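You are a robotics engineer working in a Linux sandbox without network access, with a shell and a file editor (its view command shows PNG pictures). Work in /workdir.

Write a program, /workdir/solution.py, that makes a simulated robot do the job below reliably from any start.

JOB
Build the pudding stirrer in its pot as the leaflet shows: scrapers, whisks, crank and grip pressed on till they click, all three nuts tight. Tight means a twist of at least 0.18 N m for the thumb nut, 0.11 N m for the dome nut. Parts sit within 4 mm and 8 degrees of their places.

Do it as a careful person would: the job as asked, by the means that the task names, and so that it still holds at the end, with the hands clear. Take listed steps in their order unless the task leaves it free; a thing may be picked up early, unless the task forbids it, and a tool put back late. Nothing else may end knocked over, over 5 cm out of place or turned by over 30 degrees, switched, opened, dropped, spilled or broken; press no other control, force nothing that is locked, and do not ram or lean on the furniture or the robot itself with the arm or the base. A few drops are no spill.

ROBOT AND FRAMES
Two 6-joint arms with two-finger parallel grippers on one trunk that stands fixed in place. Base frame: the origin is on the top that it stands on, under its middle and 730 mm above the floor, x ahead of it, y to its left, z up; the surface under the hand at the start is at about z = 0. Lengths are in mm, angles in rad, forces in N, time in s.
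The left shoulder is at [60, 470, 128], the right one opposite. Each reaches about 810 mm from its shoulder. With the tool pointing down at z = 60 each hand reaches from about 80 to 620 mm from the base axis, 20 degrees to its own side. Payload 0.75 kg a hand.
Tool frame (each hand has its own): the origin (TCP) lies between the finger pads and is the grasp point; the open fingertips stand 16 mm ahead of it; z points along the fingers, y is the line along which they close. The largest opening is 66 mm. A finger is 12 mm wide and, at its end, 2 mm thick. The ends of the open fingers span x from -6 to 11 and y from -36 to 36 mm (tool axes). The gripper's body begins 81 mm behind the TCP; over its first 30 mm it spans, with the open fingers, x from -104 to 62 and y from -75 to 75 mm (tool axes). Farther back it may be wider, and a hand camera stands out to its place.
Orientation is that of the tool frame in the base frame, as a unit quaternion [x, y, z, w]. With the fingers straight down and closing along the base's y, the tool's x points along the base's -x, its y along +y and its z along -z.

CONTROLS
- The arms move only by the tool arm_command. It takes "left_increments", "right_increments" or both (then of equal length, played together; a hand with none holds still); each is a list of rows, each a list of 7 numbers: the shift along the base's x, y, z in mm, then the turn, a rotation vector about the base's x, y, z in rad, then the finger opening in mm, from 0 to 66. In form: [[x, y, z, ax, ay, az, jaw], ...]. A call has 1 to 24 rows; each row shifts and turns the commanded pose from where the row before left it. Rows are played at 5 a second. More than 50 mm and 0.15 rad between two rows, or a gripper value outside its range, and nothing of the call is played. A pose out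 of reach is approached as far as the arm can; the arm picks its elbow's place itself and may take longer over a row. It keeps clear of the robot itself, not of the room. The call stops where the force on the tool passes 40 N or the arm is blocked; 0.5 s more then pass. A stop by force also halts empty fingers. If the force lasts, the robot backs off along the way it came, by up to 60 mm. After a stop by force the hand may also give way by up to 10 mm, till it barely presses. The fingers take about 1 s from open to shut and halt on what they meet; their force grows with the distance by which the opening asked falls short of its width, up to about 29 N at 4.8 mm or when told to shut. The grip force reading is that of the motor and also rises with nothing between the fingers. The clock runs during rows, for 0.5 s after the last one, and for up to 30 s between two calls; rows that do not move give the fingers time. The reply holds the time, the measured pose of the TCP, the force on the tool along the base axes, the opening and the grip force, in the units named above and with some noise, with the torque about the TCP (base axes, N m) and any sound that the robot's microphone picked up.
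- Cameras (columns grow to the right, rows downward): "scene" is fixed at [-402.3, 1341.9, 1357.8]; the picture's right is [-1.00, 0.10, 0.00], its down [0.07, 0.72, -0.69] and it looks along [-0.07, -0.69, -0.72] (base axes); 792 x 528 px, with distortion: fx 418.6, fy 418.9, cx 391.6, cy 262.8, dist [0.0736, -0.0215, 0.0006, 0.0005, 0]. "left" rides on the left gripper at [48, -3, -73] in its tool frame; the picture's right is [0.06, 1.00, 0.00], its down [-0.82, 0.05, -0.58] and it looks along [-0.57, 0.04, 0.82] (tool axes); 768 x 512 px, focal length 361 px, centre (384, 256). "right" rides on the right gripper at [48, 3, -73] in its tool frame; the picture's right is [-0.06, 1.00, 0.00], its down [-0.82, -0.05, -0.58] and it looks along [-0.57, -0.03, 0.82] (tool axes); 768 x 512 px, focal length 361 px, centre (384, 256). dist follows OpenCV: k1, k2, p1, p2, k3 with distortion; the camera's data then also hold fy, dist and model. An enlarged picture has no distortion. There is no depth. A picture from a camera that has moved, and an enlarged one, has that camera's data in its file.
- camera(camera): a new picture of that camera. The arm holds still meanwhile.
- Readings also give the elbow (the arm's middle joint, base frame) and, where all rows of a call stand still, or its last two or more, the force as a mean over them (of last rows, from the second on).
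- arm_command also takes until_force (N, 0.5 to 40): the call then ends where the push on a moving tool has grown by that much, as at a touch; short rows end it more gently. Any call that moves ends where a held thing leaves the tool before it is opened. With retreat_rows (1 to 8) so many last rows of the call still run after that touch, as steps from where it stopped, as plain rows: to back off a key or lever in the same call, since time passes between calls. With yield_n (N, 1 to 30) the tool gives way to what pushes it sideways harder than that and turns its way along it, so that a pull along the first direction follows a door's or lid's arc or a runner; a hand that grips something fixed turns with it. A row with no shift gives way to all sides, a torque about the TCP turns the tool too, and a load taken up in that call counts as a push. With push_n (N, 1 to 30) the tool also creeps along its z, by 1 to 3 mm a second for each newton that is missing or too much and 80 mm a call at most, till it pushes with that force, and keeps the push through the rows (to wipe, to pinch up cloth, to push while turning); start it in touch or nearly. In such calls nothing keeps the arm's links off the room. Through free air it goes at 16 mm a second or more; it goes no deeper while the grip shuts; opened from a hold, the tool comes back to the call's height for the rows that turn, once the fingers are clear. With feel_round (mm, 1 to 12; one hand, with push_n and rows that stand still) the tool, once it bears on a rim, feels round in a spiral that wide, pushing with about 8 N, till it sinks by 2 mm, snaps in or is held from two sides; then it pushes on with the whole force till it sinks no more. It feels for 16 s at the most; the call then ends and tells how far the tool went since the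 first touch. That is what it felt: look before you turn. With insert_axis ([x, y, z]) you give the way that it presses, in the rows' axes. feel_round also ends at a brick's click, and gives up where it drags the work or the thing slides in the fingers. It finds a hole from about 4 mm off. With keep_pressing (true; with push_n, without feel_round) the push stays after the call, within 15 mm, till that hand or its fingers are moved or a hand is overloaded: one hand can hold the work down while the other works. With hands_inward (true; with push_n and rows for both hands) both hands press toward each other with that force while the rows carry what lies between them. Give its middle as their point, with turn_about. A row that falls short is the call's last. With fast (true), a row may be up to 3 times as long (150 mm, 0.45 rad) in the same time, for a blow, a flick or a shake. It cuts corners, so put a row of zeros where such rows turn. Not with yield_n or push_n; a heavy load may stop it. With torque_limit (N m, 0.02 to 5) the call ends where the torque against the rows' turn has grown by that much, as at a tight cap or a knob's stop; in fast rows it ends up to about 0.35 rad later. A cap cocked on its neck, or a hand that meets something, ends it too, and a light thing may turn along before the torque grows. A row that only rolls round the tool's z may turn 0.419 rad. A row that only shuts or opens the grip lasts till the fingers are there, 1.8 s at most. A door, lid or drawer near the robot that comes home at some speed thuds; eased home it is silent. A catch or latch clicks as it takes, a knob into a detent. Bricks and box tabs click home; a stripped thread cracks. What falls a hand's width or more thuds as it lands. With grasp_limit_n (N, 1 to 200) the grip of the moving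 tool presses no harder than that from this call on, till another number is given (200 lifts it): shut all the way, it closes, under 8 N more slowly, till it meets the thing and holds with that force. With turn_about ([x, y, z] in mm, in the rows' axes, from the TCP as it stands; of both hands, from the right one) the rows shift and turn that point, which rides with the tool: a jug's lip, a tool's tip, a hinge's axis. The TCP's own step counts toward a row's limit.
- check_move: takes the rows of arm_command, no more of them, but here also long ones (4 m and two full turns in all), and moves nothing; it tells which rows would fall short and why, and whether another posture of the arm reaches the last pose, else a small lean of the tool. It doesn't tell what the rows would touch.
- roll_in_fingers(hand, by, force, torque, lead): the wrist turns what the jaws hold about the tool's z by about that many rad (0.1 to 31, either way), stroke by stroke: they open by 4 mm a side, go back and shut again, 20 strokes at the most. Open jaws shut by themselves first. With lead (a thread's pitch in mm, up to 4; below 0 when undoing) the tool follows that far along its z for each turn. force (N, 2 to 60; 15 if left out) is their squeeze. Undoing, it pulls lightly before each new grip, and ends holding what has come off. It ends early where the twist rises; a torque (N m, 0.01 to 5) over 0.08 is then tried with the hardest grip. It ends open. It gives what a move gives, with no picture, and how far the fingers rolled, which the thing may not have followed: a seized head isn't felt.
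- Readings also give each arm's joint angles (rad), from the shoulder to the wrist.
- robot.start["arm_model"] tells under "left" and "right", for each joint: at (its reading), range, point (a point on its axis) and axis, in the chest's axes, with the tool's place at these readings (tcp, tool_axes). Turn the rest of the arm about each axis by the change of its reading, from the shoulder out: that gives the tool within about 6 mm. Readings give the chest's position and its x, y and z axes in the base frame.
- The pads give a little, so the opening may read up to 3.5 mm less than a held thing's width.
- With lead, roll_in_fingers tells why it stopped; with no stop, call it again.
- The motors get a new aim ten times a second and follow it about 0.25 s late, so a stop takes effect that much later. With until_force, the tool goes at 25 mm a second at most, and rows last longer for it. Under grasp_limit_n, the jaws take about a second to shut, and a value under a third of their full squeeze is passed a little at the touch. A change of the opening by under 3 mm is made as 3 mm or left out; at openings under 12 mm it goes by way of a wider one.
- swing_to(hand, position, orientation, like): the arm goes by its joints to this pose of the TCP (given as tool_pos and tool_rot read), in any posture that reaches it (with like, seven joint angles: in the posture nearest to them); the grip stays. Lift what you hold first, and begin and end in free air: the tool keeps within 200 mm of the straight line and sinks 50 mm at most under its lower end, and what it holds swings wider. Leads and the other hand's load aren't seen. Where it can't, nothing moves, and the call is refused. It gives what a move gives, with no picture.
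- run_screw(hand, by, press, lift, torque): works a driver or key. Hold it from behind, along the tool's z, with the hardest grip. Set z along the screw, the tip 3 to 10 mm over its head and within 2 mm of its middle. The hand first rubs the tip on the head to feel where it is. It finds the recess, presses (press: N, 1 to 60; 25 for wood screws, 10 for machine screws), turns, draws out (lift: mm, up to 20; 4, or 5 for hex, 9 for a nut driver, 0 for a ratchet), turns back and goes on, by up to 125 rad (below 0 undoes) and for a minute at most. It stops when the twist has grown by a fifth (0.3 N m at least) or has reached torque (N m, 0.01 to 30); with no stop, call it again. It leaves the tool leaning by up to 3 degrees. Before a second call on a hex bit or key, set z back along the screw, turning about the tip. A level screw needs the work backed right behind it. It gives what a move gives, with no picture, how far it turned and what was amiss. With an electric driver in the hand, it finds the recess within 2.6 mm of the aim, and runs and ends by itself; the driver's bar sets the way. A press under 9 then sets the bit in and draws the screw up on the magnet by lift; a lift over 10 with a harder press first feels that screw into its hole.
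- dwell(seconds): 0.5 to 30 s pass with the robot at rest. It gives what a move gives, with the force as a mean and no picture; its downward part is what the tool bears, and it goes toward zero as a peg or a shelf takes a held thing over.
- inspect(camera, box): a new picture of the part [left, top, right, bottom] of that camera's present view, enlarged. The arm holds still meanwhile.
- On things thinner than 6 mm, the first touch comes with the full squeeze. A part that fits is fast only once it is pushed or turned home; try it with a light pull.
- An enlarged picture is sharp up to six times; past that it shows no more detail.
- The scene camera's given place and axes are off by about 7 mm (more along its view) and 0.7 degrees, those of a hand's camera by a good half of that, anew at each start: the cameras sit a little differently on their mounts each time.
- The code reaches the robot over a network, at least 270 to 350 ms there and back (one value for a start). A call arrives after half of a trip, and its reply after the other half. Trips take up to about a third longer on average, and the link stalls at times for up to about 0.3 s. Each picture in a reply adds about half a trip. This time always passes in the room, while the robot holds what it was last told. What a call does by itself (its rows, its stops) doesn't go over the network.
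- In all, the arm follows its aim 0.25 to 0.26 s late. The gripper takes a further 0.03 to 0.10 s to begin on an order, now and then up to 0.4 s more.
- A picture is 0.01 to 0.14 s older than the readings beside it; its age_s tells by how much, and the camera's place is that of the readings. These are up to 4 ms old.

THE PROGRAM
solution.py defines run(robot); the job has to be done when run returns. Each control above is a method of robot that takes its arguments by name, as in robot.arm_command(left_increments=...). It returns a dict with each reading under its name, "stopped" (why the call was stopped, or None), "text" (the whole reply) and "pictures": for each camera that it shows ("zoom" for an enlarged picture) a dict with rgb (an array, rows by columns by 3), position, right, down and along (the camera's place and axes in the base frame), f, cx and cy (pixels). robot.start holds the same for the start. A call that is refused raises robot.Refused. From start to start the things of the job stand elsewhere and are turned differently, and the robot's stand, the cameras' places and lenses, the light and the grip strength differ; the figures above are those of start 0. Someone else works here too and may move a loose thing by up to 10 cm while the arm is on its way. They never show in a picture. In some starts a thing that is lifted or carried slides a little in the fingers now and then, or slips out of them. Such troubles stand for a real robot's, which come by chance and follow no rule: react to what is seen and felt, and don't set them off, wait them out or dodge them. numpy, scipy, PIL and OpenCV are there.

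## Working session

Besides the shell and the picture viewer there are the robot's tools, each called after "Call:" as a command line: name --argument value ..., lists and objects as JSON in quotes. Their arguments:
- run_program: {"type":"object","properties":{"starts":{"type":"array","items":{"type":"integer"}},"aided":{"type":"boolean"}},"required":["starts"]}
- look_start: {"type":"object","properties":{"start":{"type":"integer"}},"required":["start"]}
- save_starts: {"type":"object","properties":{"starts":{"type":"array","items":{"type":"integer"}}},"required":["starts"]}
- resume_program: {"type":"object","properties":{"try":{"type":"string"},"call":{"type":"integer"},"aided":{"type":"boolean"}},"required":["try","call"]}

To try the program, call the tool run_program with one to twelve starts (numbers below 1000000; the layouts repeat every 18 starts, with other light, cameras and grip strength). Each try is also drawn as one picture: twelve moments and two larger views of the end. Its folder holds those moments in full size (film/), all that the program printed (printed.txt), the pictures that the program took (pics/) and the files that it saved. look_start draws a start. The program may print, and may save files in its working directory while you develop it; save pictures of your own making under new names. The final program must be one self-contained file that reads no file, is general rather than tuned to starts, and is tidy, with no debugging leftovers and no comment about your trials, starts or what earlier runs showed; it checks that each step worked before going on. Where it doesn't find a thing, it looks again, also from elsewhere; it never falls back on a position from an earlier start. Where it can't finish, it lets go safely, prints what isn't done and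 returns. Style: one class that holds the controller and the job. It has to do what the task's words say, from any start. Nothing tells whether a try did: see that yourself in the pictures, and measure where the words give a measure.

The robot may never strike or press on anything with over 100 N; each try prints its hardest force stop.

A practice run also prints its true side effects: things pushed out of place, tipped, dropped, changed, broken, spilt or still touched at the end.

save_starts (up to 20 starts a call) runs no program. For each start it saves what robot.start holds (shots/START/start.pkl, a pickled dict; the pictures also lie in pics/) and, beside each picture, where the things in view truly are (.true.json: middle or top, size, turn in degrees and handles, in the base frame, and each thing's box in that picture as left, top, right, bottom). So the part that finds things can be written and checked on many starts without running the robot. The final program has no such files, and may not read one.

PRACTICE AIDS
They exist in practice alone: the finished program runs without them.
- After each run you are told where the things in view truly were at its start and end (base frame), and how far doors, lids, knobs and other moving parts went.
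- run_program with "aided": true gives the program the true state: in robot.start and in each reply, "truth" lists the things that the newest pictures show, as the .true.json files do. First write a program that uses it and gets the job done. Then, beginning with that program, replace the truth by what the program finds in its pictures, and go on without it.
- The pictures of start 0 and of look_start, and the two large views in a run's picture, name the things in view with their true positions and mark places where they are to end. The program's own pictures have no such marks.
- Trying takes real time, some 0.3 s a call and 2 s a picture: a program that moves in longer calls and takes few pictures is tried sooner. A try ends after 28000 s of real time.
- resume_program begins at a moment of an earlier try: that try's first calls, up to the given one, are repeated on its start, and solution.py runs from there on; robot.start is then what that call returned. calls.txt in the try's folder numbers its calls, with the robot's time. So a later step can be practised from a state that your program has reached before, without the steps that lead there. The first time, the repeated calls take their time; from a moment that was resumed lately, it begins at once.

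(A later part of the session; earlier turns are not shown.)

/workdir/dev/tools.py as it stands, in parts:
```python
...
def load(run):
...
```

View /workdir/pics/m1.png

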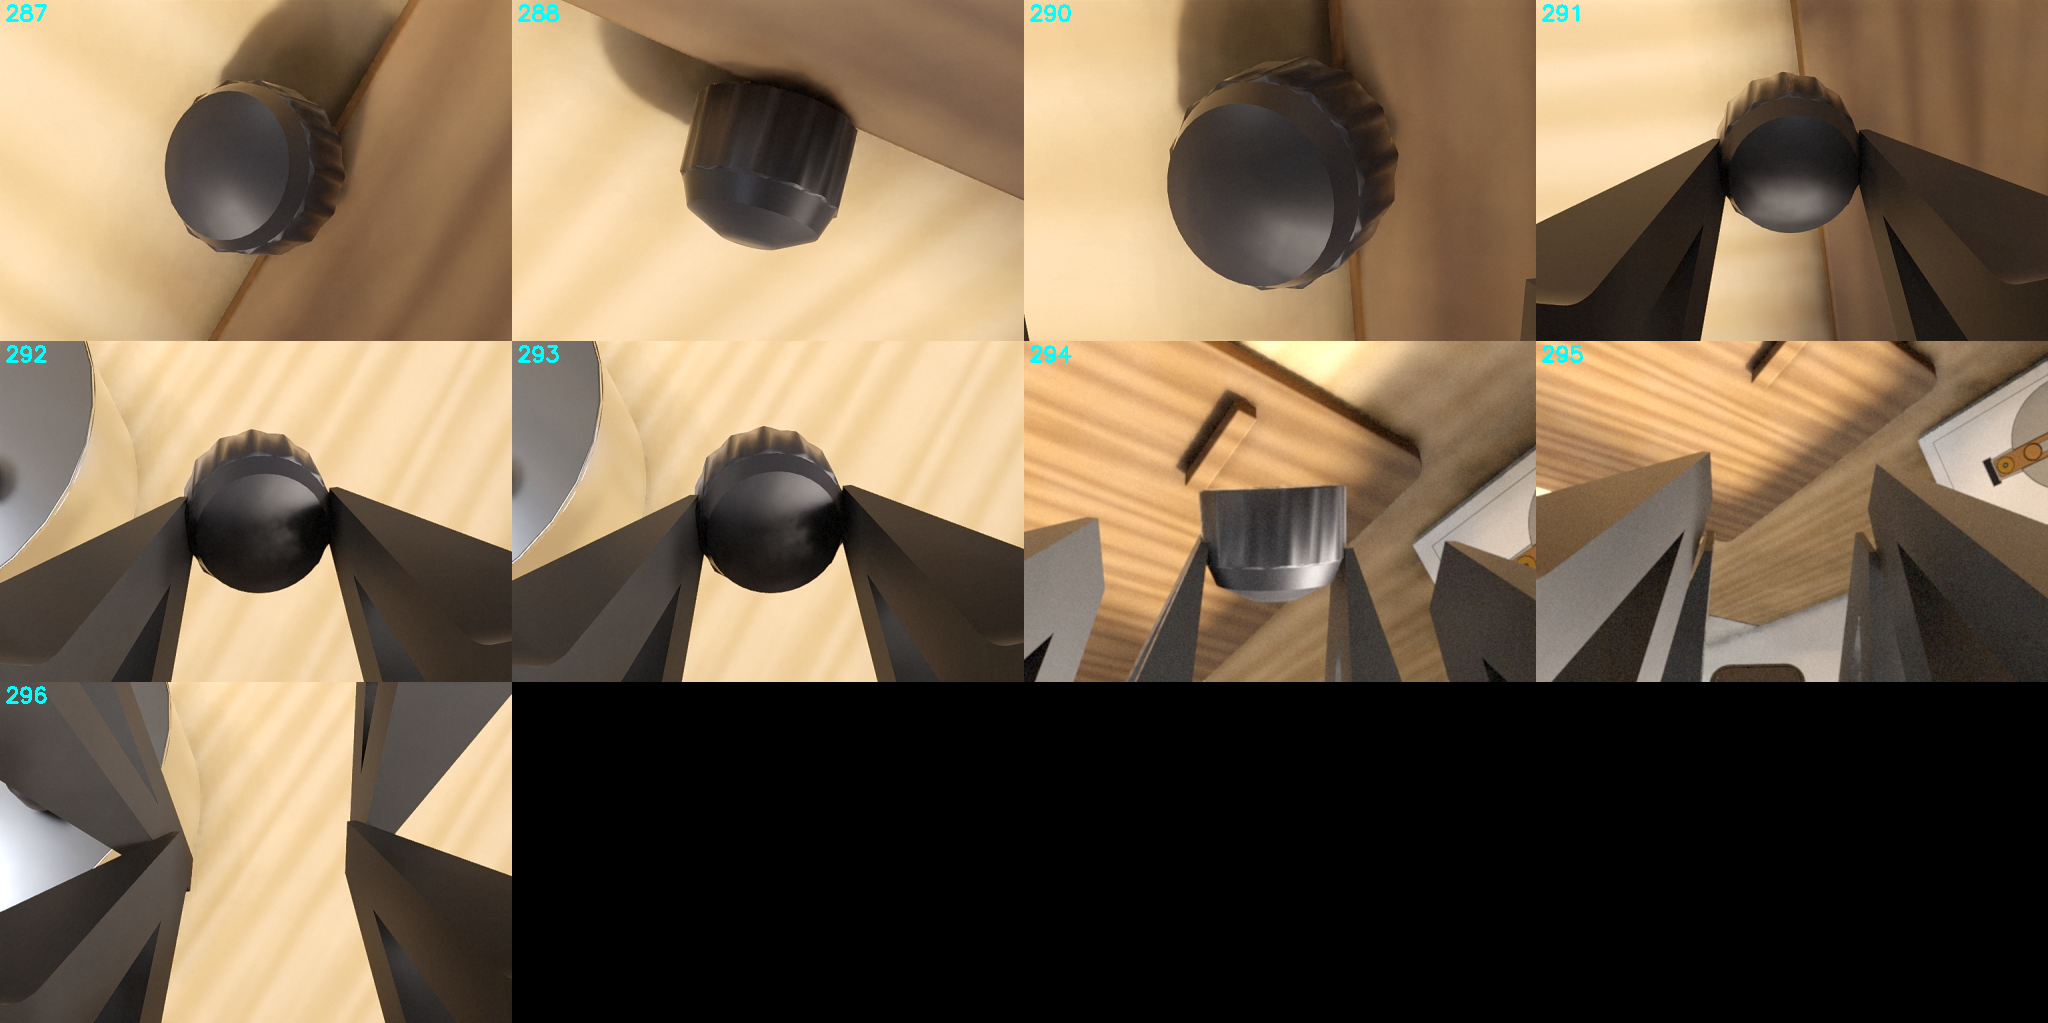

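View /workdir/pics/m2.png

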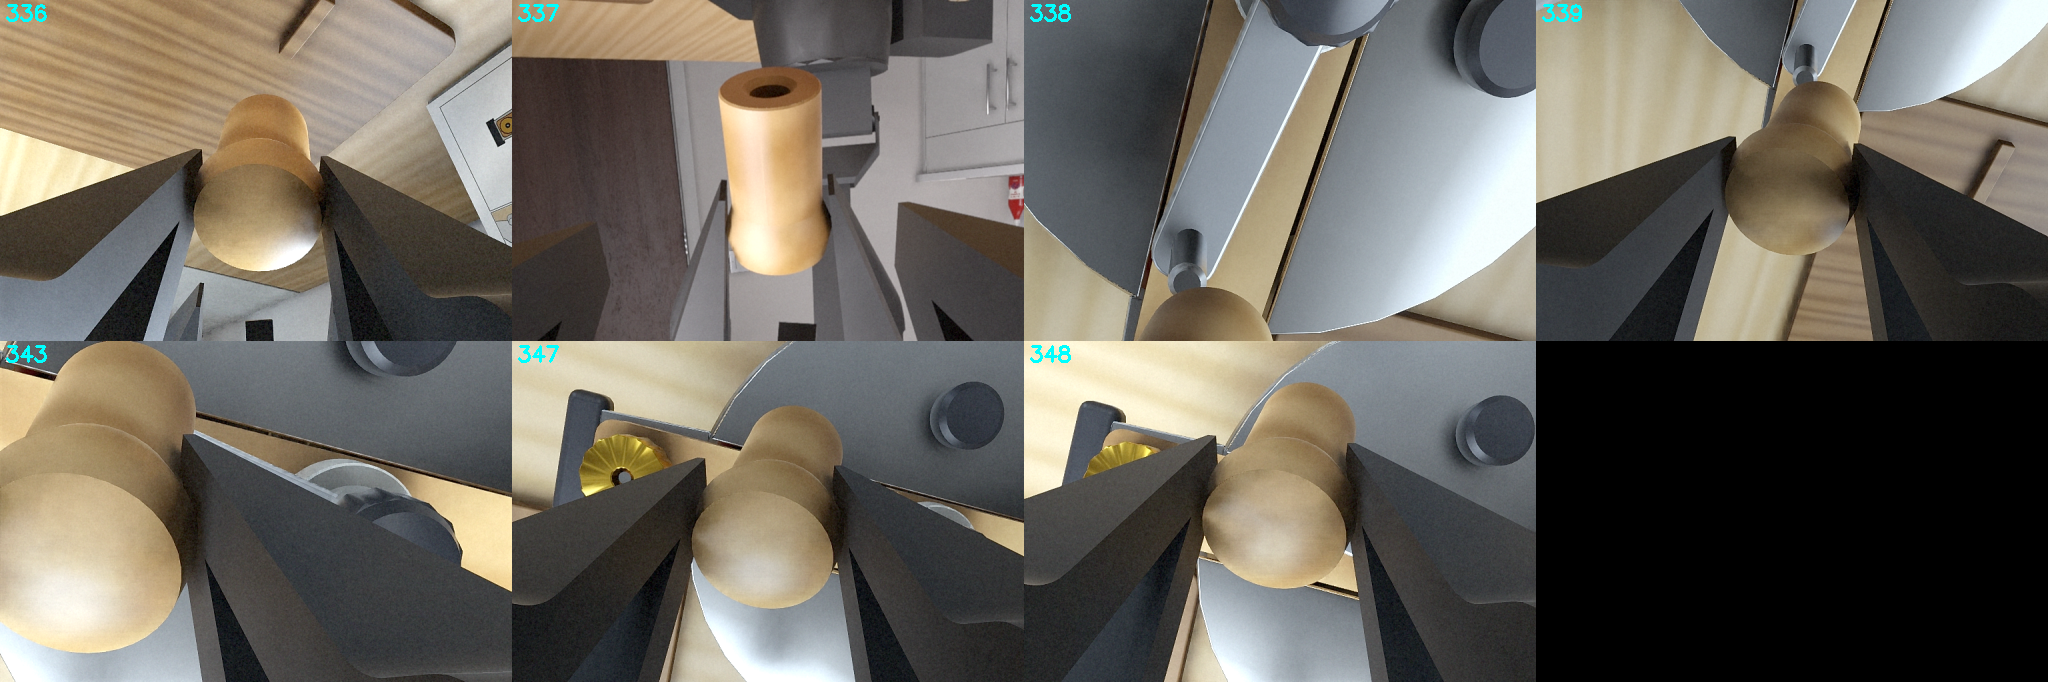

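View /workdir/pics/m3.png

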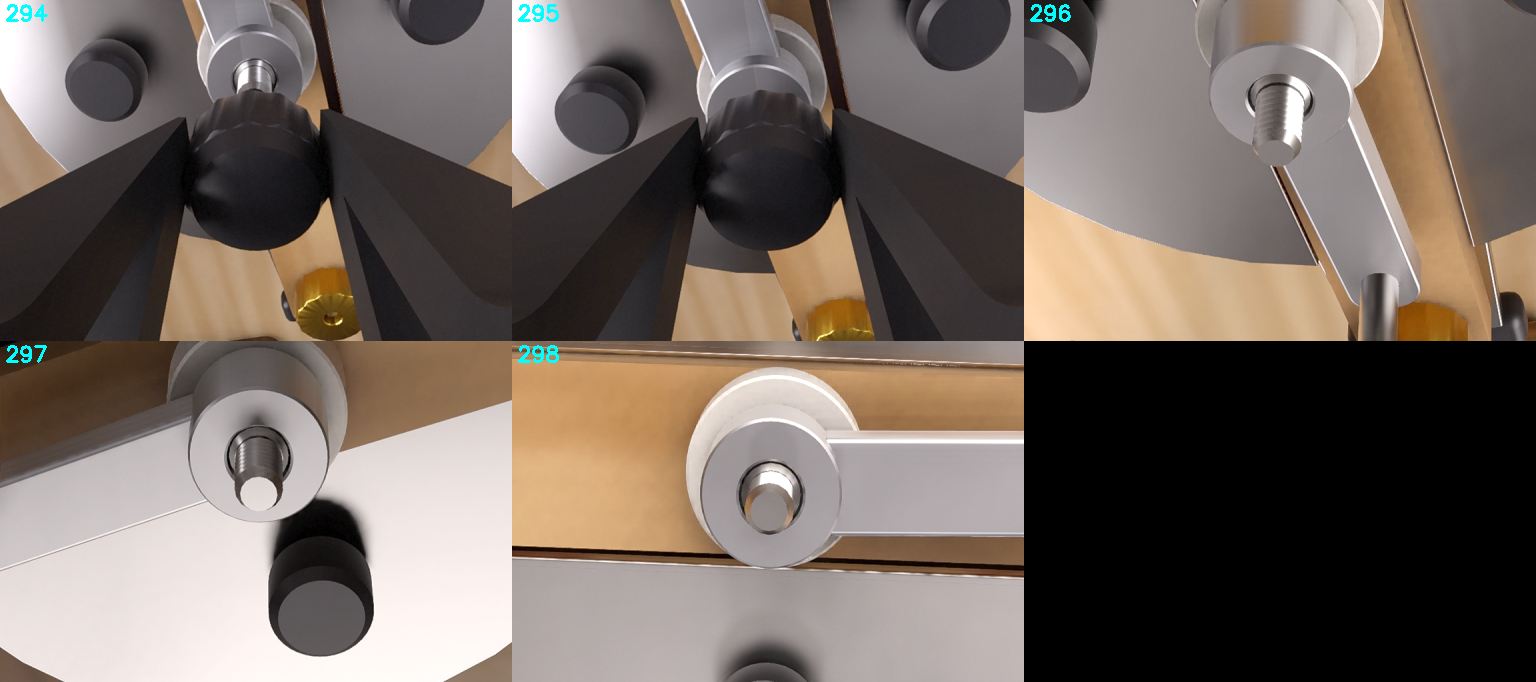

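```bash
cd /workdir && cat > /tmp/c.py <<'E'
import sys; sys.path.insert(0,'/workdir/dev')
from off import *
L,_=load(sys.argv[1])
for i in range(int(sys.argv[2]),int(sys.argv[3])+1):
    n,kw,r,_=L[i]; h=sys.argv[4]
    print(i,n,{k:v for k,v in kw.items() if 'incr' not in k},r.get(h+'_joint angles'),[l[:400] for l in r['text'].splitlines() if not l.startswith(('left','right','chest','clock','truth','picture'))][:4])
    if len(sys.argv)>5: print(np.round(kw.get(h+'_increments',[]),2))
E
cp /tmp/c.py dev/said.py; python3 dev/said.py runs/043_start17 1046 1051 right | cut -c1-900;  python3 dev/said.py runs/043_start17 1050 1050 right x | tail -6; grep -h -A3 "lower .* 11[0-9]\.[0-9]\] ->" runs/04[23]*/out.txt | grep -E "lower|feel|sits_right dome" | cut -c1-130 | grep -B2 -A0 "dome" | head -50
```

```text
1046 arm_command {'until_force': 8} [1.367, 0.595, 0.0, 0.972, -0.017, 1.562, 0.021] ["stopped in row 4 (right hand): the force on the tool changed by as much as was asked; the commanded pose now lies on the row's line, as far along as the tool got"]
1047 arm_command {'until_force': 8} [1.368, 0.597, 0.0, 0.965, -0.021, 1.574, 0.024] ["stopped in row 3 (right hand): the force on the tool changed by as much as was asked; the commanded pose now lies on the row's line, as far along as the tool got"]
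1048 arm_command {'push_n': 8, 'feel_round': 3.0, 'insert_axis': [-0.009475479747289456, 0.0035194246723569216, -0.9999489131618347]} [1.372, 0.588, 0.0, 0.988, -0.028, 1.541, 0.056] ['the right tool went since the first touch: [0.0, 0.2, -0.6]']
1049 arm_command {} [1.372, 0.588, 0.0, 0.99, -0.03, 1.539, 0.059] []
1050 arm_command {} [1.395, 0.588, 0.0, 0.906, -0.026, 1.628, 0.082] []
1051 arm_command {} [0.344, -0.442, 0.0, 1.815, -0.019, 1.745, 0.079] []
1050 arm_command {} [1.395, 0.588, 0.0, 0.906, -0.026, 1.628, 0.082] []
[[-0.02  0.4  10.81  0.   -0.   -0.   34.1 ]
 [-0.15 -0.19  8.99 -0.    0.    0.   34.1 ]
 [-0.54  0.39  2.72 -0.01  0.01  0.   34.1 ]
 [-0.13 -0.09  8.98 -0.    0.   -0.   34.1 ]
 [-0.14 -0.09  8.98 -0.    0.   -0.   34.1 ]]
[1134 2672s]   lower right T[166.6 44.7 114.6] -> 8.26 [-0.12 -1.58  8.26] ['stopped in row 3 (right hand): the force on the tool 
[1144 2697s]   sits_right dome nut T[166.6 44.7 114.6] 12.00 -> True [ 0.29 -0.94  8.  ] 
[1144 2697s]   sits_right dome nut T[166.6 44.7 114.6] 12.00 -> True [ 0.29 -0.94  8.  ] 
[1004 2238s]   lower right T[183.2 12.8 116.2] -> 12.90 [-1.06 -1.77 12.9 ] ['stopped in row 3 (right hand): the force on the tool
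[1005 2256s]   feel_home right T[183.2 12.8 116.2] 8 -> 7.11 [0.05 3.46 7.11] ['the right tool went since the first touch: [0.4, 3
[1016 2286s]   sits_right dome nut T[183.2 12.8 116.2] 12.00 -> True [ 1.61 -0.03  7.96] 
[1785 4094s]   lower left T[169.3 -43.3 110.6] -> 1.15 [-2.58  2.21  1.15] ['stopped in row 2 (left hand): the force on the tool c
[1012 2192s]   lower right T[201.9 -1.9 116.5] -> 8.86 [-1.53 -1.59  8.86] ['stopped in row 3 (right hand): the force on the tool 
[1020 2207s]   sits_right dome nut T[201.9 -1.9 116.5] 12.00 -> True [-1.28  0.32  7.97] 
[1020 2207s]   sits_right dome nut T[201.9 -1.9 116.5] 12.00 -> True [-1.28  0.32  7.97] 
--
[1121 2563s]   lower right T[210.4 -6.4 117.9] -> 13.06 [-0.11 -3.27 13.06] ['stopped in row 3 (right hand): the force on the tool
[1122 2580s]   feel_home right T[210.4 -6.4 117.9] 8 -> 8.71 [ 4.27 -1.    8.71] ['the right tool went since the first touch: [3.8
[1130 2599s]   sits_right dome nut T[210.4 -6.4 117.9] 12.00 -> True [ 0.04 -1.15  8.42] 
[1294 2986s]   lower left T[209.7 -64.4 112.4] -> 8.59 [-0.98 -0.58  8.59] ['stopped in row 2 (left hand): the force on the tool c
[1397 3098s]   lower right T[203.4 -8.8 117.2] -> 8.04 [-1.6  -1.65  8.04] ['stopped in row 3 (right hand): the force on the tool 
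[1405 3114s]   sits_right dome nut T[203.4 -8.8 117.2] 12.00 -> True [1.36 2.06 8.15] 
[1405 3114s]   sits_right dome nut T[203.4 -8.8 117.2] 12.00 -> True [1.36 2.06 8.15] 
--
[1142 2559s]   lower right T[163.6 30. 116.2] -> 13.25 [ 0.65 -2.64 13.25] ['stopped in row 3 (right hand): the force on the tool 
[1143 2577s]   feel_home right T[163.6 30. 116.2] 8 -> 7.66 [ 2.16 -0.94  7.66] ['the right tool went since the first touch: [0.5,
[1153 2602s]   sits_right dome nut T[163.6 30. 116.2] 12.00 -> True [0.34 0.34 7.92] 
--
[1342 3020s]   feel_home left T[150.5 -28. 110.4] 25 -> -5.24 [ 2.75 -5.41 -5.24] ['the left tool went since the first touch: [1.2
[1026 2216s]   lower right T[226.5 -9.6 116.2] -> 8.08 [ 1.7  -1.39  8.08] ['stopped in row 2 (right hand): the force on the tool 
[1034 2231s]   sits_right dome nut T[226.5 -9.6 116.2] 12.00 -> True [ 0.77 -0.05  8.72] 
[1034 2231s]   sits_right dome nut T[226.5 -9.6 116.2] 12.00 -> True [ 0.77 -0.05  8.72] 
[1228 2647s]   lower left T[208.7 -65.1 110.6] -> 1.09 [-1.48 -0.29  1.09] ['stopped in row 1 (left hand): the force on the tool c
[1076 2451s]   lower right T[169.  50.2 116.7] -> 7.21 [ 0.89 -1.85  7.21] ['stopped in row 2 (right hand): the force on the tool 
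[1086 2476s]   sits_right dome nut T[169.  50.2 116.7] 12.00 -> True [-1.18 -0.44  8.45] 
[1086 2476s]   sits_right dome nut T[169.  50.2 116.7] 12.00 -> True [-1.18 -0.44  8.45] 
--
[1336 3023s]   lower right T[159.5 -8.5 111.3] -> 8.70 [-1.31 -1.18  8.7 ] ['stopped in row 2 (right hand): the force on the tool 
[1084 2450s]   lower right T[170.9 12.1 117.4] -> 8.83 [ 0.73 -1.49  8.83] ['stopped in row 3 (right hand): the force on the tool 
[1094 2475s]   sits_right dome nut T[170.9 12.1 117.4] 12.00 -> True [0.6  0.26 8.74] 
[1094 2475s]   sits_right dome nut T[170.9 12.1 117.4] 12.00 -> True [0.6  0.26 8.74] 
[1267 2861s]   lower right T[159.7 -44.1 111.6] -> 2.47 [ 0.52 -2.19  2.47] ['stopped in row 2 (right hand): the force on the tool
[1189 2718s]   lower right T[175.6 21.7 118.4] -> 7.93 [ 1.27 -1.94  7.93] ['stopped in row 2 (right hand): the force on the tool 
[1198 2741s]   sits_right dome nut T[175.6 21.7 118.4] 12.00 -> True [0.05 1.11 7.83] 
[1198 2741s]   sits_right dome nut T[175.6 21.7 118.4] 12.00 -> True [0.05 1.11 7.83] 
--
[1048 2432s]   feel_home right T[169.1 37.1 115.3] 8 -> 8.07 [ 1.19 -0.04  8.07] ['the right tool went since the first touch: [0.0
[1209 2830s]   lower left T[168.3 37.6 115.2] -> 8.68 [0.01 2.07 8.68] ['stopped in row 2 (left hand): the force on the tool chang
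[1224 2860s]   sits_right dome nut T[168.1 39.2 115. ] 12.00 -> True [0.19 0.25 8.61] 
```

```bash
cd /workdir && cat > /tmp/c.py <<'E'
import sys; sys.path.insert(0,'/workdir/dev')
from off import *
np.set_printoptions(precision=1,suppress=True,linewidth=220)
for run in sorted(glob.glob('runs/04[23]*')):
    L,_=load(run)
    for i,(n,kw,r,_) in enumerate(L):
        if 'feel_round' in kw:
            h='left' if 'left_increments' in kw else 'right'; P=lambda k:np.array(L[k][2][h+'_tool_pos'])
            said=[l for l in r['text'].splitlines() if l.startswith(('the','heard','stopped'))]
            s=f"{run[5:]} {i} {h[0]} {kw['push_n']} dt {r['clock']-L[i-1][2]['clock'] if 'clock' in L[i-1][2] else 0:.0f} went {P(i)-P(i-1)} F {np.array(r[h+'_wrist_force'])}"
            for k in (i+1,i+2):
                if h+'_increments' in L[k][1]:
                    rows=np.array(L[k][1][h+'_increments']); s+=f" | {'Z' if not rows[:,:3].any() else 'M'} extra {P(k)-P(k-1)-rows[:,:3].sum(0)}"
            print(s,[x[:5]+x[-38:] for x in said if not x.startswith('the')])
E
python3 /tmp/c.py | cut -c1-240
```

```text
042_start13 539 r 8 dt 19 went [  0.5   1.2 -20.6] F [ -1.3 -11.9  11.3] | Z extra [ 0.   0.4 -0.2] | M extra [ -1.1  -0.4 -21.8] []
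042_start13 590 r 8 dt 4 went [  0.8   1.  -26.3] F [1.  7.9 4.3] | M extra [-0.8  0.8  4.8] | M extra [-0.7 -0.   2.2] ['stoppcommanded pose is now the measured one']
042_start15 1005 r 8 dt 18 went [ 0.9  4.7 -5.7] F [ 1.   9.6 17.3] | Z extra [ -3.   -1.7 -11.2] | M extra [-1.2 -1.5 -5.1] []
042_start5 250 r 25 dt 19 went [  0.2   1.5 -19.7] F [ -4.3 -14.7  12.5] | M extra [0.5 0.9 2.7] | M extra [0.6 1.2 2.3] []
042_start6 1009 r 8 dt 8 went [ 2.4 -3.2 -5.3] F [-0.7 -5.1 -2.1] | Z extra [-0.4 -0.4  0.1] | M extra [  1.4  -0.1 -10.6] ['stoppcommanded pose is now the measured one']
042_start6 1122 r 8 dt 18 went [ 4.4  2.3 -4.4] F [ 2.3 -1.3  9.5] | Z extra [-6.4  1.1 -5.3] | M extra [  1.3   0.1 -17.2] []
042_start7 491 r 8 dt 20 went [  1.2   2.1 -34.7] F [ -9.  -10.1  11.1] | M extra [ 1.7  1.5 -6.9] | M extra [ 9.7 -4.  -3.5] []
042_start7 495 r 8 dt 10 went [ -3.3   5.4 -12.1] F [1.8 9.3 6.9] | Z extra [-0.1  0.5 -0.2] | M extra [-0.4 -1.2  2.8] ['stoppcommanded pose is now the measured one']
042_start7 610 l 8 dt 13 went [-2.1  2.6 -6.7] F [ 0.6 -1.2  2. ] | Z extra [-0.1  0.   0. ] | M extra [ 1.4  0.2 -7.2] ['stoppcommanded pose is now the measured one']
042_start8 845 r 8 dt 20 went [  1.    3.6 -28. ] F [ -8.1 -12.   12.8] | M extra [6.8 0.8 0. ] | M extra [ 2.9 -0.4 -5.4] []
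042_start8 849 r 8 dt 10 went [ -2.9   2.3 -10.8] F [2.2 6.8 5.8] | Z extra [3.6 0.1 0.3] | M extra [ -2.3  -0.8 -11. ] ['stoppcommanded pose is now the measured one']
042_start8 1058 l 8 dt 7 went [-4.1  0.4 -5.2] F [ 4.9 -9.4  8. ] | Z extra [ 0.3 -0.3  0.1] | M extra [  0.1  -0.9 -14. ] ['stoppcommanded pose is now the measured one']
043_start108 253 r 25 dt 18 went [ 3.3 -4.2 -2.3] F [ 1.8 12.4  7.9] | M extra [ 4.7 -3.9  1. ] []
043_start108 1067 r 8 dt 18 went [-1.   2.1 -4. ] F [ 5.9 -5.9 15.1] | Z extra [-4.8  2.6 -3.9] | M extra [-26.4   2.9 -22.1] []
043_start108 1143 r 8 dt 18 went [ 1.4  1.5 -5.5] F [-2.1 -9.1  5.3] | Z extra [-0.2 -0.9 -7.5] | M extra [-0.1  0.6 -1.7] []
043_start108 1342 l 25 dt 7 went [  1.4  -1.9 -29.7] F [-0.5  1.4  3.1] | Z extra [-0.2  0.5  0.8] | M extra [  0.6  -2.4 -13.2] ['heardheard: snap', 'stoppcommanded pose is now the measured one']
043_start127 527 r 8 dt 7 went [  0.4  -1.5 -35.7] F [1.6 6.5 3.3] | M extra [-2.  -0.4  6.2] | Z extra [ 0.2 -0.1  0.1] ['stoppcommanded pose is now the measured one']
043_start127 727 l 8 dt 9 went [ 0.7 -5.2 -6. ] F [ 1.8 -4.1  2.9] | Z extra [ 0.  -0.3  0. ] | M extra [-0.1  0.1  3.2] ['stoppcommanded pose is now the measured one']
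043_start127 1013 r 8 dt 4 went [  0.    0.4 -12.4] F [ 0.9 -0.8  2.1] | Z extra [0.  0.  0.1] | M extra [  0.4   1.7 -14. ] ['stoppcommanded pose is now the measured one']
043_start14 519 r 8 dt 14 went [ -0.5   2.8 -13.8] F [1.3 6.1 5.4] | M extra [-2.1  3.2 12.1] | M extra [ 1.5 -0.8  2.9] ['stoppcommanded pose is now the measured one']
043_start14 739 l 8 dt 18 went [-1.3 -4.3 -5.6] F [ 5.1 -9.9 12.8] | Z extra [0.1 0.1 0.2] | M extra [-27.3  -1.2 -29.7] []
043_start146 511 r 8 dt 9 went [  1.7  -5.3 -25.4] F [0.  0.1 3.2] | M extra [-1.8 -2.4  5.8] | Z extra [ 1.  -0.7 -0.5] ['stoppcommanded pose is now the measured one']
043_start146 726 l 8 dt 18 went [-2.1 -7.1 -7.9] F [ 0.4 -2.1 15.1] | Z extra [0.2 1.9 0.8] | M extra [ -7.3  -4.5 -30.4] []
043_start16 211 r 25 dt 4 went [  0.7   1.7 -21.2] F [1. 1. 2.] | Z extra [ 0.1  0.3 -0.1] | M extra [ 0.6 -0.6  2.2] ['heardheard: snap', 'stoppcommanded pose is now the measured one']
043_start16 873 r 8 dt 6 went [ 2.2  1.6 -5.7] F [1.2 3.3 2.2] | Z extra [-0.2 -0.5  0. ] | M extra [  1.2   0.2 -13.3] ['stoppcommanded pose is now the measured one']
043_start17 488 r 8 dt 20 went [  6.3   1.4 -25.8] F [-9.4 -8.8 12.8] | M extra [ 6.2 -1.9  6.9] | Z extra [ 3.6  0.2 -0.1] []
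043_start17 1048 r 8 dt 18 went [ 0.3  2.  -2.4] F [ 4.   5.9 16.9] | Z extra [ 0.2 -0.1  0.1] | M extra [-12.   -0.1 -16.1] []
043_start7 237 r 25 dt 10 went [ -2.4   5.  -23.1] F [2.4 8.9 6.4] | Z extra [-0.1  1.  -0.1] | M extra [ 1.2 -2.4  1.4] ['heardheard: snap', 'stoppcommanded pose is now the measured one']
043_start7 444 r 8 dt 8 went [ -1.1   4.9 -25.7] F [ 2.  11.3  6.9] | Z extra [-0.1  0.4 -0.2] | M extra [ 0.6 -1.4  0.6] ['stoppcommanded pose is now the measured one']
043_start7 497 r 8 dt 20 went [  1.3   3.  -37.7] F [-4.5 -2.6  5.9] | M extra [0.6 2.4 4.8] | Z extra [-0.4  0.6  0.1] []
043_start7 898 r 8 dt 17 went [-3.7 -3.  -3.2] F [2.8 8.9 9.4] | Z extra [-4.2 -2.9 -1.4] | M extra [ -5.5  -4.2 -22.1] []
```

```bash
cd /workdir && cp solution.py /tmp/solution_dev.py && cat > solution.py <<'E'
import numpy as np
def show(t,r,h='right'):
    print(t,r['clock'],r[h+'_tool_pos'],r[h+'_tool_rot'],r[h+'_joint angles'],r[h+'_wrist_force'],r[h+'_width'],r['stopped'],[l for l in r['text'].splitlines() if not l.startswith(('left','right','chest','clock','truth'))])
def run(robot):
    r=robot.start; h='right'; show('start',r)
    try:
        r=robot.swing_to(hand=h,position=list(r[h+'_tool_pos']),orientation=list(r[h+'_tool_rot']),like=list(r[h+'_joint angles'])); show('swing',r)
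    except robot.Refused as e: print('refused',e)
    r=robot.arm_command(right_increments=[[0,0,0,0,0,0,34.]]); show('open',r)
    r=robot.arm_command(right_increments=[[0,0,2,0,0,0,34.]]); show('up2',r)
    r=robot.arm_command(right_increments=[[0,0,10,0,0,0,34.]]*3); show('up30',r)
E
grep -n "^1048\|^ *1048" runs/043_start17/calls.txt | cut -c1-200; grep -h -o "stopped in row [0-9]* ([a-z]* hand): [^;]*;[^\"']*" runs/04[23]*/printed.txt runs/04[23]*/calls.txt | sed 's/row [0-9]* ([a-z]* hand)//' | cut -c1-200 | sort | uniq -c | sort -rn | head
```

```text
1048:1048 2432.0 s arm_command
```

Call:
resume_program --try "043_start17" --call 1048 --aided true

```text
start 17: the program ran to its end; ended at 2437 s after 4 calls; force stops 0; side effects: none; picture: runs/044_start17/film.png
truly, at the start (base frame, mm): stirring pot middle [406.0, 123.0, 52.0], turned -86.0 degrees; stirrer paddle middle [435.0, 390.0, 71.0], turned -45.0 degrees; half lid middle [420.0, -174.0, 22.0], turned 0.0 degrees; half lid middle [475.0, -305.0, 22.0], turned 12.0 degrees; wooden bridge middle [365.0, -90.0, 24.0], turned 0.0 degrees; shaft bush middle [322.0, -379.0, 11.0], turned -59.0 degrees; pot scraper middle [182.0, 252.0, 7.0], turned 97.0 degrees; whisk cage middle [330.0, 410.0, 41.0], turned -90.0 degrees; thumb nut middle [330.0, 330.0, 17.0], turned -90.0 degrees; pot scraper middle [246.0, 287.0, 17.0], turned -118.0 degrees; whisk cage middle [292.0, 571.0, 17.0], turned 156.0 degrees; thumb nut middle [220.0, 531.0, 17.0], turned -30.0 degrees; stirrer crank middle [295.0, -188.0, 27.0], turned -90.0 degrees; dome nut middle [345.0, -327.0, 20.0], turned 168.0 degrees; wooden grip middle [170.0, -109.0, 12.0], turned -104.0 degrees; bridge board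 middle [365.0, -190.0, 9.0], turned -90.0 degrees
truly, at the end (base frame, mm): stirring pot middle [169.0, 39.0, 52.0], turned -88.0 degrees; stirrer paddle middle [170.0, 38.0, 66.0], turned -85.0 degrees; half lid middle [115.0, 36.0, 86.0], turned 92.0 degrees; half lid middle [220.0, 39.0, 86.0], turned -88.0 degrees; wooden bridge middle [170.0, 39.0, 86.0], turned 92.0 degrees; shaft bush middle [170.0, 38.0, 92.0], turned 20.0 degrees; whisk cage middle [216.0, 42.0, 41.0], turned -79.0 degrees; thumb nut middle [164.0, 143.0, 99.0], turned -171.0 degrees; thumb nut middle [173.0, -65.0, 99.0], turned -24.0 degrees; stirrer crank middle [172.0, 10.0, 119.0], turned -86.0 degrees; dome nut middle [170.0, 38.0, 134.0], turned -142.0 degrees; wooden grip middle [172.0, -198.0, 12.0], turned 70.0 degrees; paddle board middle [365.0, 410.0, 5.0], turned -90.0 degrees; bridge board middle [365.0, -190.0, 9.0], turned -90.0 degrees
start 2432.0 [168.4, 39.7, 143.1] [-0.611, 0.792, -0.002, 0.018] [1.372, 0.588, 0.0, 0.988, -0.028, 1.541, 0.056] [3.4, 5.4, 17.2] 24.1 None ['the right tool went since the first touch: [0.0, 0.2, -0.6]']
swing 2433.1 [168.4, 39.7, 143.1] [-0.61, 0.792, -0.002, 0.018] [1.372, 0.588, 0.0, 0.99, -0.028, 1.539, 0.059] [-0.1, -1.9, 8.0] 24.1 None []
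open 2434.3 [168.4, 39.3, 139.4] [-0.61, 0.792, -0.005, 0.016] [1.372, 0.595, 0.0, 0.99, -0.028, 1.539, 0.059] [0.0, 0.9, 2.6] 34.2 None []
up2 2435.4 [168.3, 38.7, 139.0] [-0.61, 0.792, -0.006, 0.014] [1.372, 0.595, 0.0, 0.991, -0.028, 1.543, 0.059] [-0.3, -2.7, -0.5] 34.2 None []
up30 2436.9 [168.1, 37.5, 166.6] [-0.609, 0.793, -0.008, 0.011] [1.372, 0.602, 0.0, 0.887, -0.028, 1.648, 0.058] [-3.2, -12.8, -3.3] 34.2 None []
```

```bash
cd /workdir; awk '/=== STEP 0/,/=== STEP 1/' runs/043_start14/out.txt | cut -c1-190 | head -50; echo; awk '/=== STEP 2/,/=== STEP 3/' runs/043_start108/out.txt | cut -c1-190 | tail -32; grep SURVEY runs/043_start14/out.txt | cut -c1-700
```

```text
[97 235s] === STEP 0 pot
[97 235s]   plan_pot pot -> [175.  20.   0.]  
[105 257s]     fit pot [45, 46, 47] 0.59 at [363.7  115.26   1.18] d [-0.75 -0.64  1.18] r [-0.2  0.   0.1] tilt 0.2 yaw -89.8
[113 280s]     fit grip [48, 49, 50] 0.68 at [131.84 -78.8   12.75] d [ 0.1  -0.09 -0.06] r [-2.9  3.9 -0.3] tilt 86.3 yaw 36.0
[113 280s]     close grip [48, 49, 50] 0.67 at [131.82 -78.8   12.77] d [-0.02 -0.    0.02] col 0.37 tilt 86.3 yaw 38.3
[113 280s]   choose_grasp grip None -> (left,T[141. -87.8 25.1],41.98) lean 10 
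[116 290s]     fit grip [51] 0.67 at [132.01 -79.23  13.95] d [ 0.17 -0.46  0.9 ] r [ 0.6  0.4 -0.1] tilt 87.0 yaw 38.0
[120 297s]   settle left T[141. -87.8 25.1] [ 4.5  0.  11. ] -> 0.49  
[121 299s]   take_hold left grip -> None w 20.2 span 22.0 
[123 301s]     fit grip [52] 0.63 at [133.15 -79.1   33.11] d [-0.91  0.55 -0.71] r [-0.   0.1 -0.4] tilt 86.8 yaw 38.6
[123 301s] TROUBLE there is no free spot for the grip ['draw_pot', 'clear_track', 'set_down']
[124 311s]   draw_back -> None  
[128 318s]     fit pot [53, 54] 0.63 at [363.26 114.98   1.35] d [-0.26 -0.33  0.17] r [ 0.1  0.2 -0.2] tilt 0.3 yaw -90.0
[128 318s] TROUBLE there is no free spot for the grip ['draw_pot', 'clear_track', 'set_down']
[133 335s]   lower left T[234.4 240.4 13.5] 6.00 -> -1.51 [-2.75  0.45 -1.51] ['stopped in row 2 (left hand): the force on the tool changed by as much as w'] 
[135 338s]   set_down left left -> None  
[136 341s]   draw_back -> None  
[143 358s]     fit pot [55, 56, 57] 0.57 at [363.56 115.42   1.01] d [ 0.12  0.43 -0.34] r [ 0.  -0.2  0.2] tilt 0.1 yaw -89.8
[145 362s]     fit pot [58] 0.62 at [363.12 115.24   0.9 ] d [-0.1  -0.46 -0.11] r [0.3 0.4 0.1] tilt 0.5 yaw -89.7
[148 368s]   settle left T[292.5 72.1 77.9] [ 4.5  0.  11. ] -> 0.78  
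[162 400s]     fit pot [59, 60, 61] 0.61 at [174.21  18.72   2.69] d [0.22 0.62 1.68] r [-0.   0.4  0.3] tilt 0.5 yaw -89.5
[162 400s] done 86s real, cpu 64
[162 400s] CHECKPOINT s1 call 162
[162 400s] === STEP 1 paddle

[222 506s]     fit scraper [80] 0.86 at [365.   -10.37 168.38] d [ 0.12 -0.07 -0.13] r [0.1 0.1 0. ] tilt 28.7 yaw -3.7
[226 515s]     fit scraper [81, 82] 0.80 at [365.44 -10.95 168.75] d [0.15 0.21 0.24] r [ 0.9 -0.5  0.2] tilt 29.0 yaw -2.7
[232 527s]   settle right T[335.8 -14.8 209.2] [ 4.5  0.  11. ] -> 0.25  
[233 529s]   take_hold right scraper -> None w 12.2 span 13.3 
[237 532s]     fit scraper [83, 84] 0.68 at [364.75 -12.24 167.17] d [ 1.37 -1.29  1.3 ] r [-0.4  0.   0.6] tilt 28.9 yaw -3.2
[238 538s]   fetch scraper . -> (right,T[60. 0. 5.]) lean 11 
[240 543s]     fit paddle [85] 0.54 at [171.7   30.4    4.36] d [ 0.67  0.97 -0.07] r [-0.5 -0.1 -0.1] tilt 0.3 yaw -93.5
[241 543s]     fit scraper [86] 0.81 at [166.96 -32.37  95.42] d [ 0.5   0.21 -1.44] r [ 0.2  0.1 -0.2] tilt 2.4 yaw -93.7
[250 563s]   settle right T[167. -21.1 83.6] [-0.69 -0.99 49.13] -> 1.95  
[251 563s]     fit scraper [87] 0.79 at [163.58 -29.7   34.45] d [ 0.05  0.   -0.2 ] r [ 0.1 -0.2 -0.2] tilt 0.1 yaw -93.1
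[251 563s]     fit scraper [87] 0.79 at [163.55 -29.75  34.25] d [-0. -0. -0.] r [ 0. -0. -0.] tilt 0.0 yaw -93.3
[252 565s]   lower right T[167.4 -30.  9.3] -> 24.58 [-1.75 -0.21 24.58] ['stopped in row 3 (right hand): the force on the tool changed by as much as '] 
[253 582s]   feel_home right T[167.4 -30.  9.3] 25 -> 22.10 [ 1.28 -4.19 22.1 ] ['the right tool went since the first touch: [3.3, -3.9, -2.1]'] 
[253 582s] TROUBLE the scraper has missed its peg ['put_on', 'clip_on']
[254 588s]   draw_back -> None  
[261 605s]     fit paddle [88, 89, 90] 0.55 at [171.05  25.68   4.63] d [ 0.05 -4.18  0.2 ] r [-0.1 -0.1  0.1] tilt 0.1 yaw -93.3
[261 605s]     fit paddle [88, 89, 90] 0.54 at [171.06  25.68   4.63] d [ 0.05 -0.17  0.21] r [-0.1 -0.1 -0.3] tilt 0.1 yaw -93.3
[261 605s]     fit paddle [88, 89, 90] 0.55 at [171.32  25.93   4.8 ] d [0.24 0.05 0.37] r [-0.  -0.2  5.4] tilt 0.1 yaw -93.4
[261 605s]     fit paddle [88, 89, 90] 0.54 at [171.07  25.67   4.51] d [ 0.05 -0.23  0.08] r [-0.  -0.1 -6.2] tilt 0.1 yaw -93.3
[261 605s]     fit paddle [88, 89, 90] 0.19 at [165.14  21.21   4.88] d [ 0.42 -0.79  0.45] r [0.1 0.2 1.6] tilt 0.4 yaw -103.0
[261 605s]   fetch scraper . -> (right,T[60. 0. 5.]) lean 11 
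[264 616s]     fit paddle [91] 0.61 at [171.2   25.48   5.21] d [ 0.15 -0.02  0.42] r [-0.4  0.3 -0.5] tilt 0.4 yaw -93.9
[265 616s]     fit scraper [92] 0.76 at [167.08 -36.6   78.82] d [-0.04  0.01 -0.15] r [ 0.2 -0.3 -0.2] tilt 0.6 yaw -93.0
[268 622s]   settle right T[167.2 -25.  83.8] [-0.88 -1.04 48.95] -> 0.22  
[269 622s]     fit scraper [93] 0.82 at [165.9  -33.43  36.18] d [-0.01 -0.03 -0.11] r [ 0.1 -0.3 -0.1] tilt 0.4 yaw -93.4
[269 622s]     fit scraper [93] 0.82 at [165.85 -33.6   36.08] d [ 0.01 -0.   -0.  ] r [ 0. -0. -0.] tilt 0.2 yaw -93.4
[271 627s]   lower right T[167.7 -34.  9.7] -> 3.44 [ 0.75 -1.73  3.44] ['stopped in row 2 (right hand): the force on the tool changed by as much as '] 
[278 637s]   push right True [([2.0, 8.0, 7.0], [0.0, 0.1, -0.0]), ([1.0, 2.0, 8.0], [0.0, 0.2, -0.1]), ([1.0, 8.0, 12.0], [0.0, 0.2, -0.3]), ([1.0, 7.0, 15.0], [0.0, 0.2, -0.2]), ([-0.0, -3
[278 637s]   clip_on right . T[167.7 -34.  9.7] -> None True [ 0.97 -1.44  1.96] [] 
[280 640s] done 99s real, cpu 61
[280 640s] CHECKPOINT s3 call 280
[280 640s] === STEP 3 scraper
[97 235s] SURVEY 196s 1 [('pot', 364, 116, 52, 0, 1), ('paddle', 425, 387, 70, 0, 1), ('bridge', 355, -105, 26, 2, 2), ('lid', 409, -189, 24, 0, 1), ('lid', 262, -383, 21, 5, 0), ('crank', 290, -206, 30, 3, 1), ('scraper', 155, 287, 7, 90, 2), ('scraper', 147, 334, 8, 88, 1), ('thumb nut', 320, 328, 16, 1, 2), ('thumb nut', 215, 341, 18, 4, 2), ('bush', 381, -358, 12, 6, 1), ('dome nut', 331, -361, 11, 4, 0), ('whisk', 254, 427, 26, 88, 2), ('whisk', 320, 408, 41, 0, 2), ('grip', 145, -96, 14, 86, 0)]
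```

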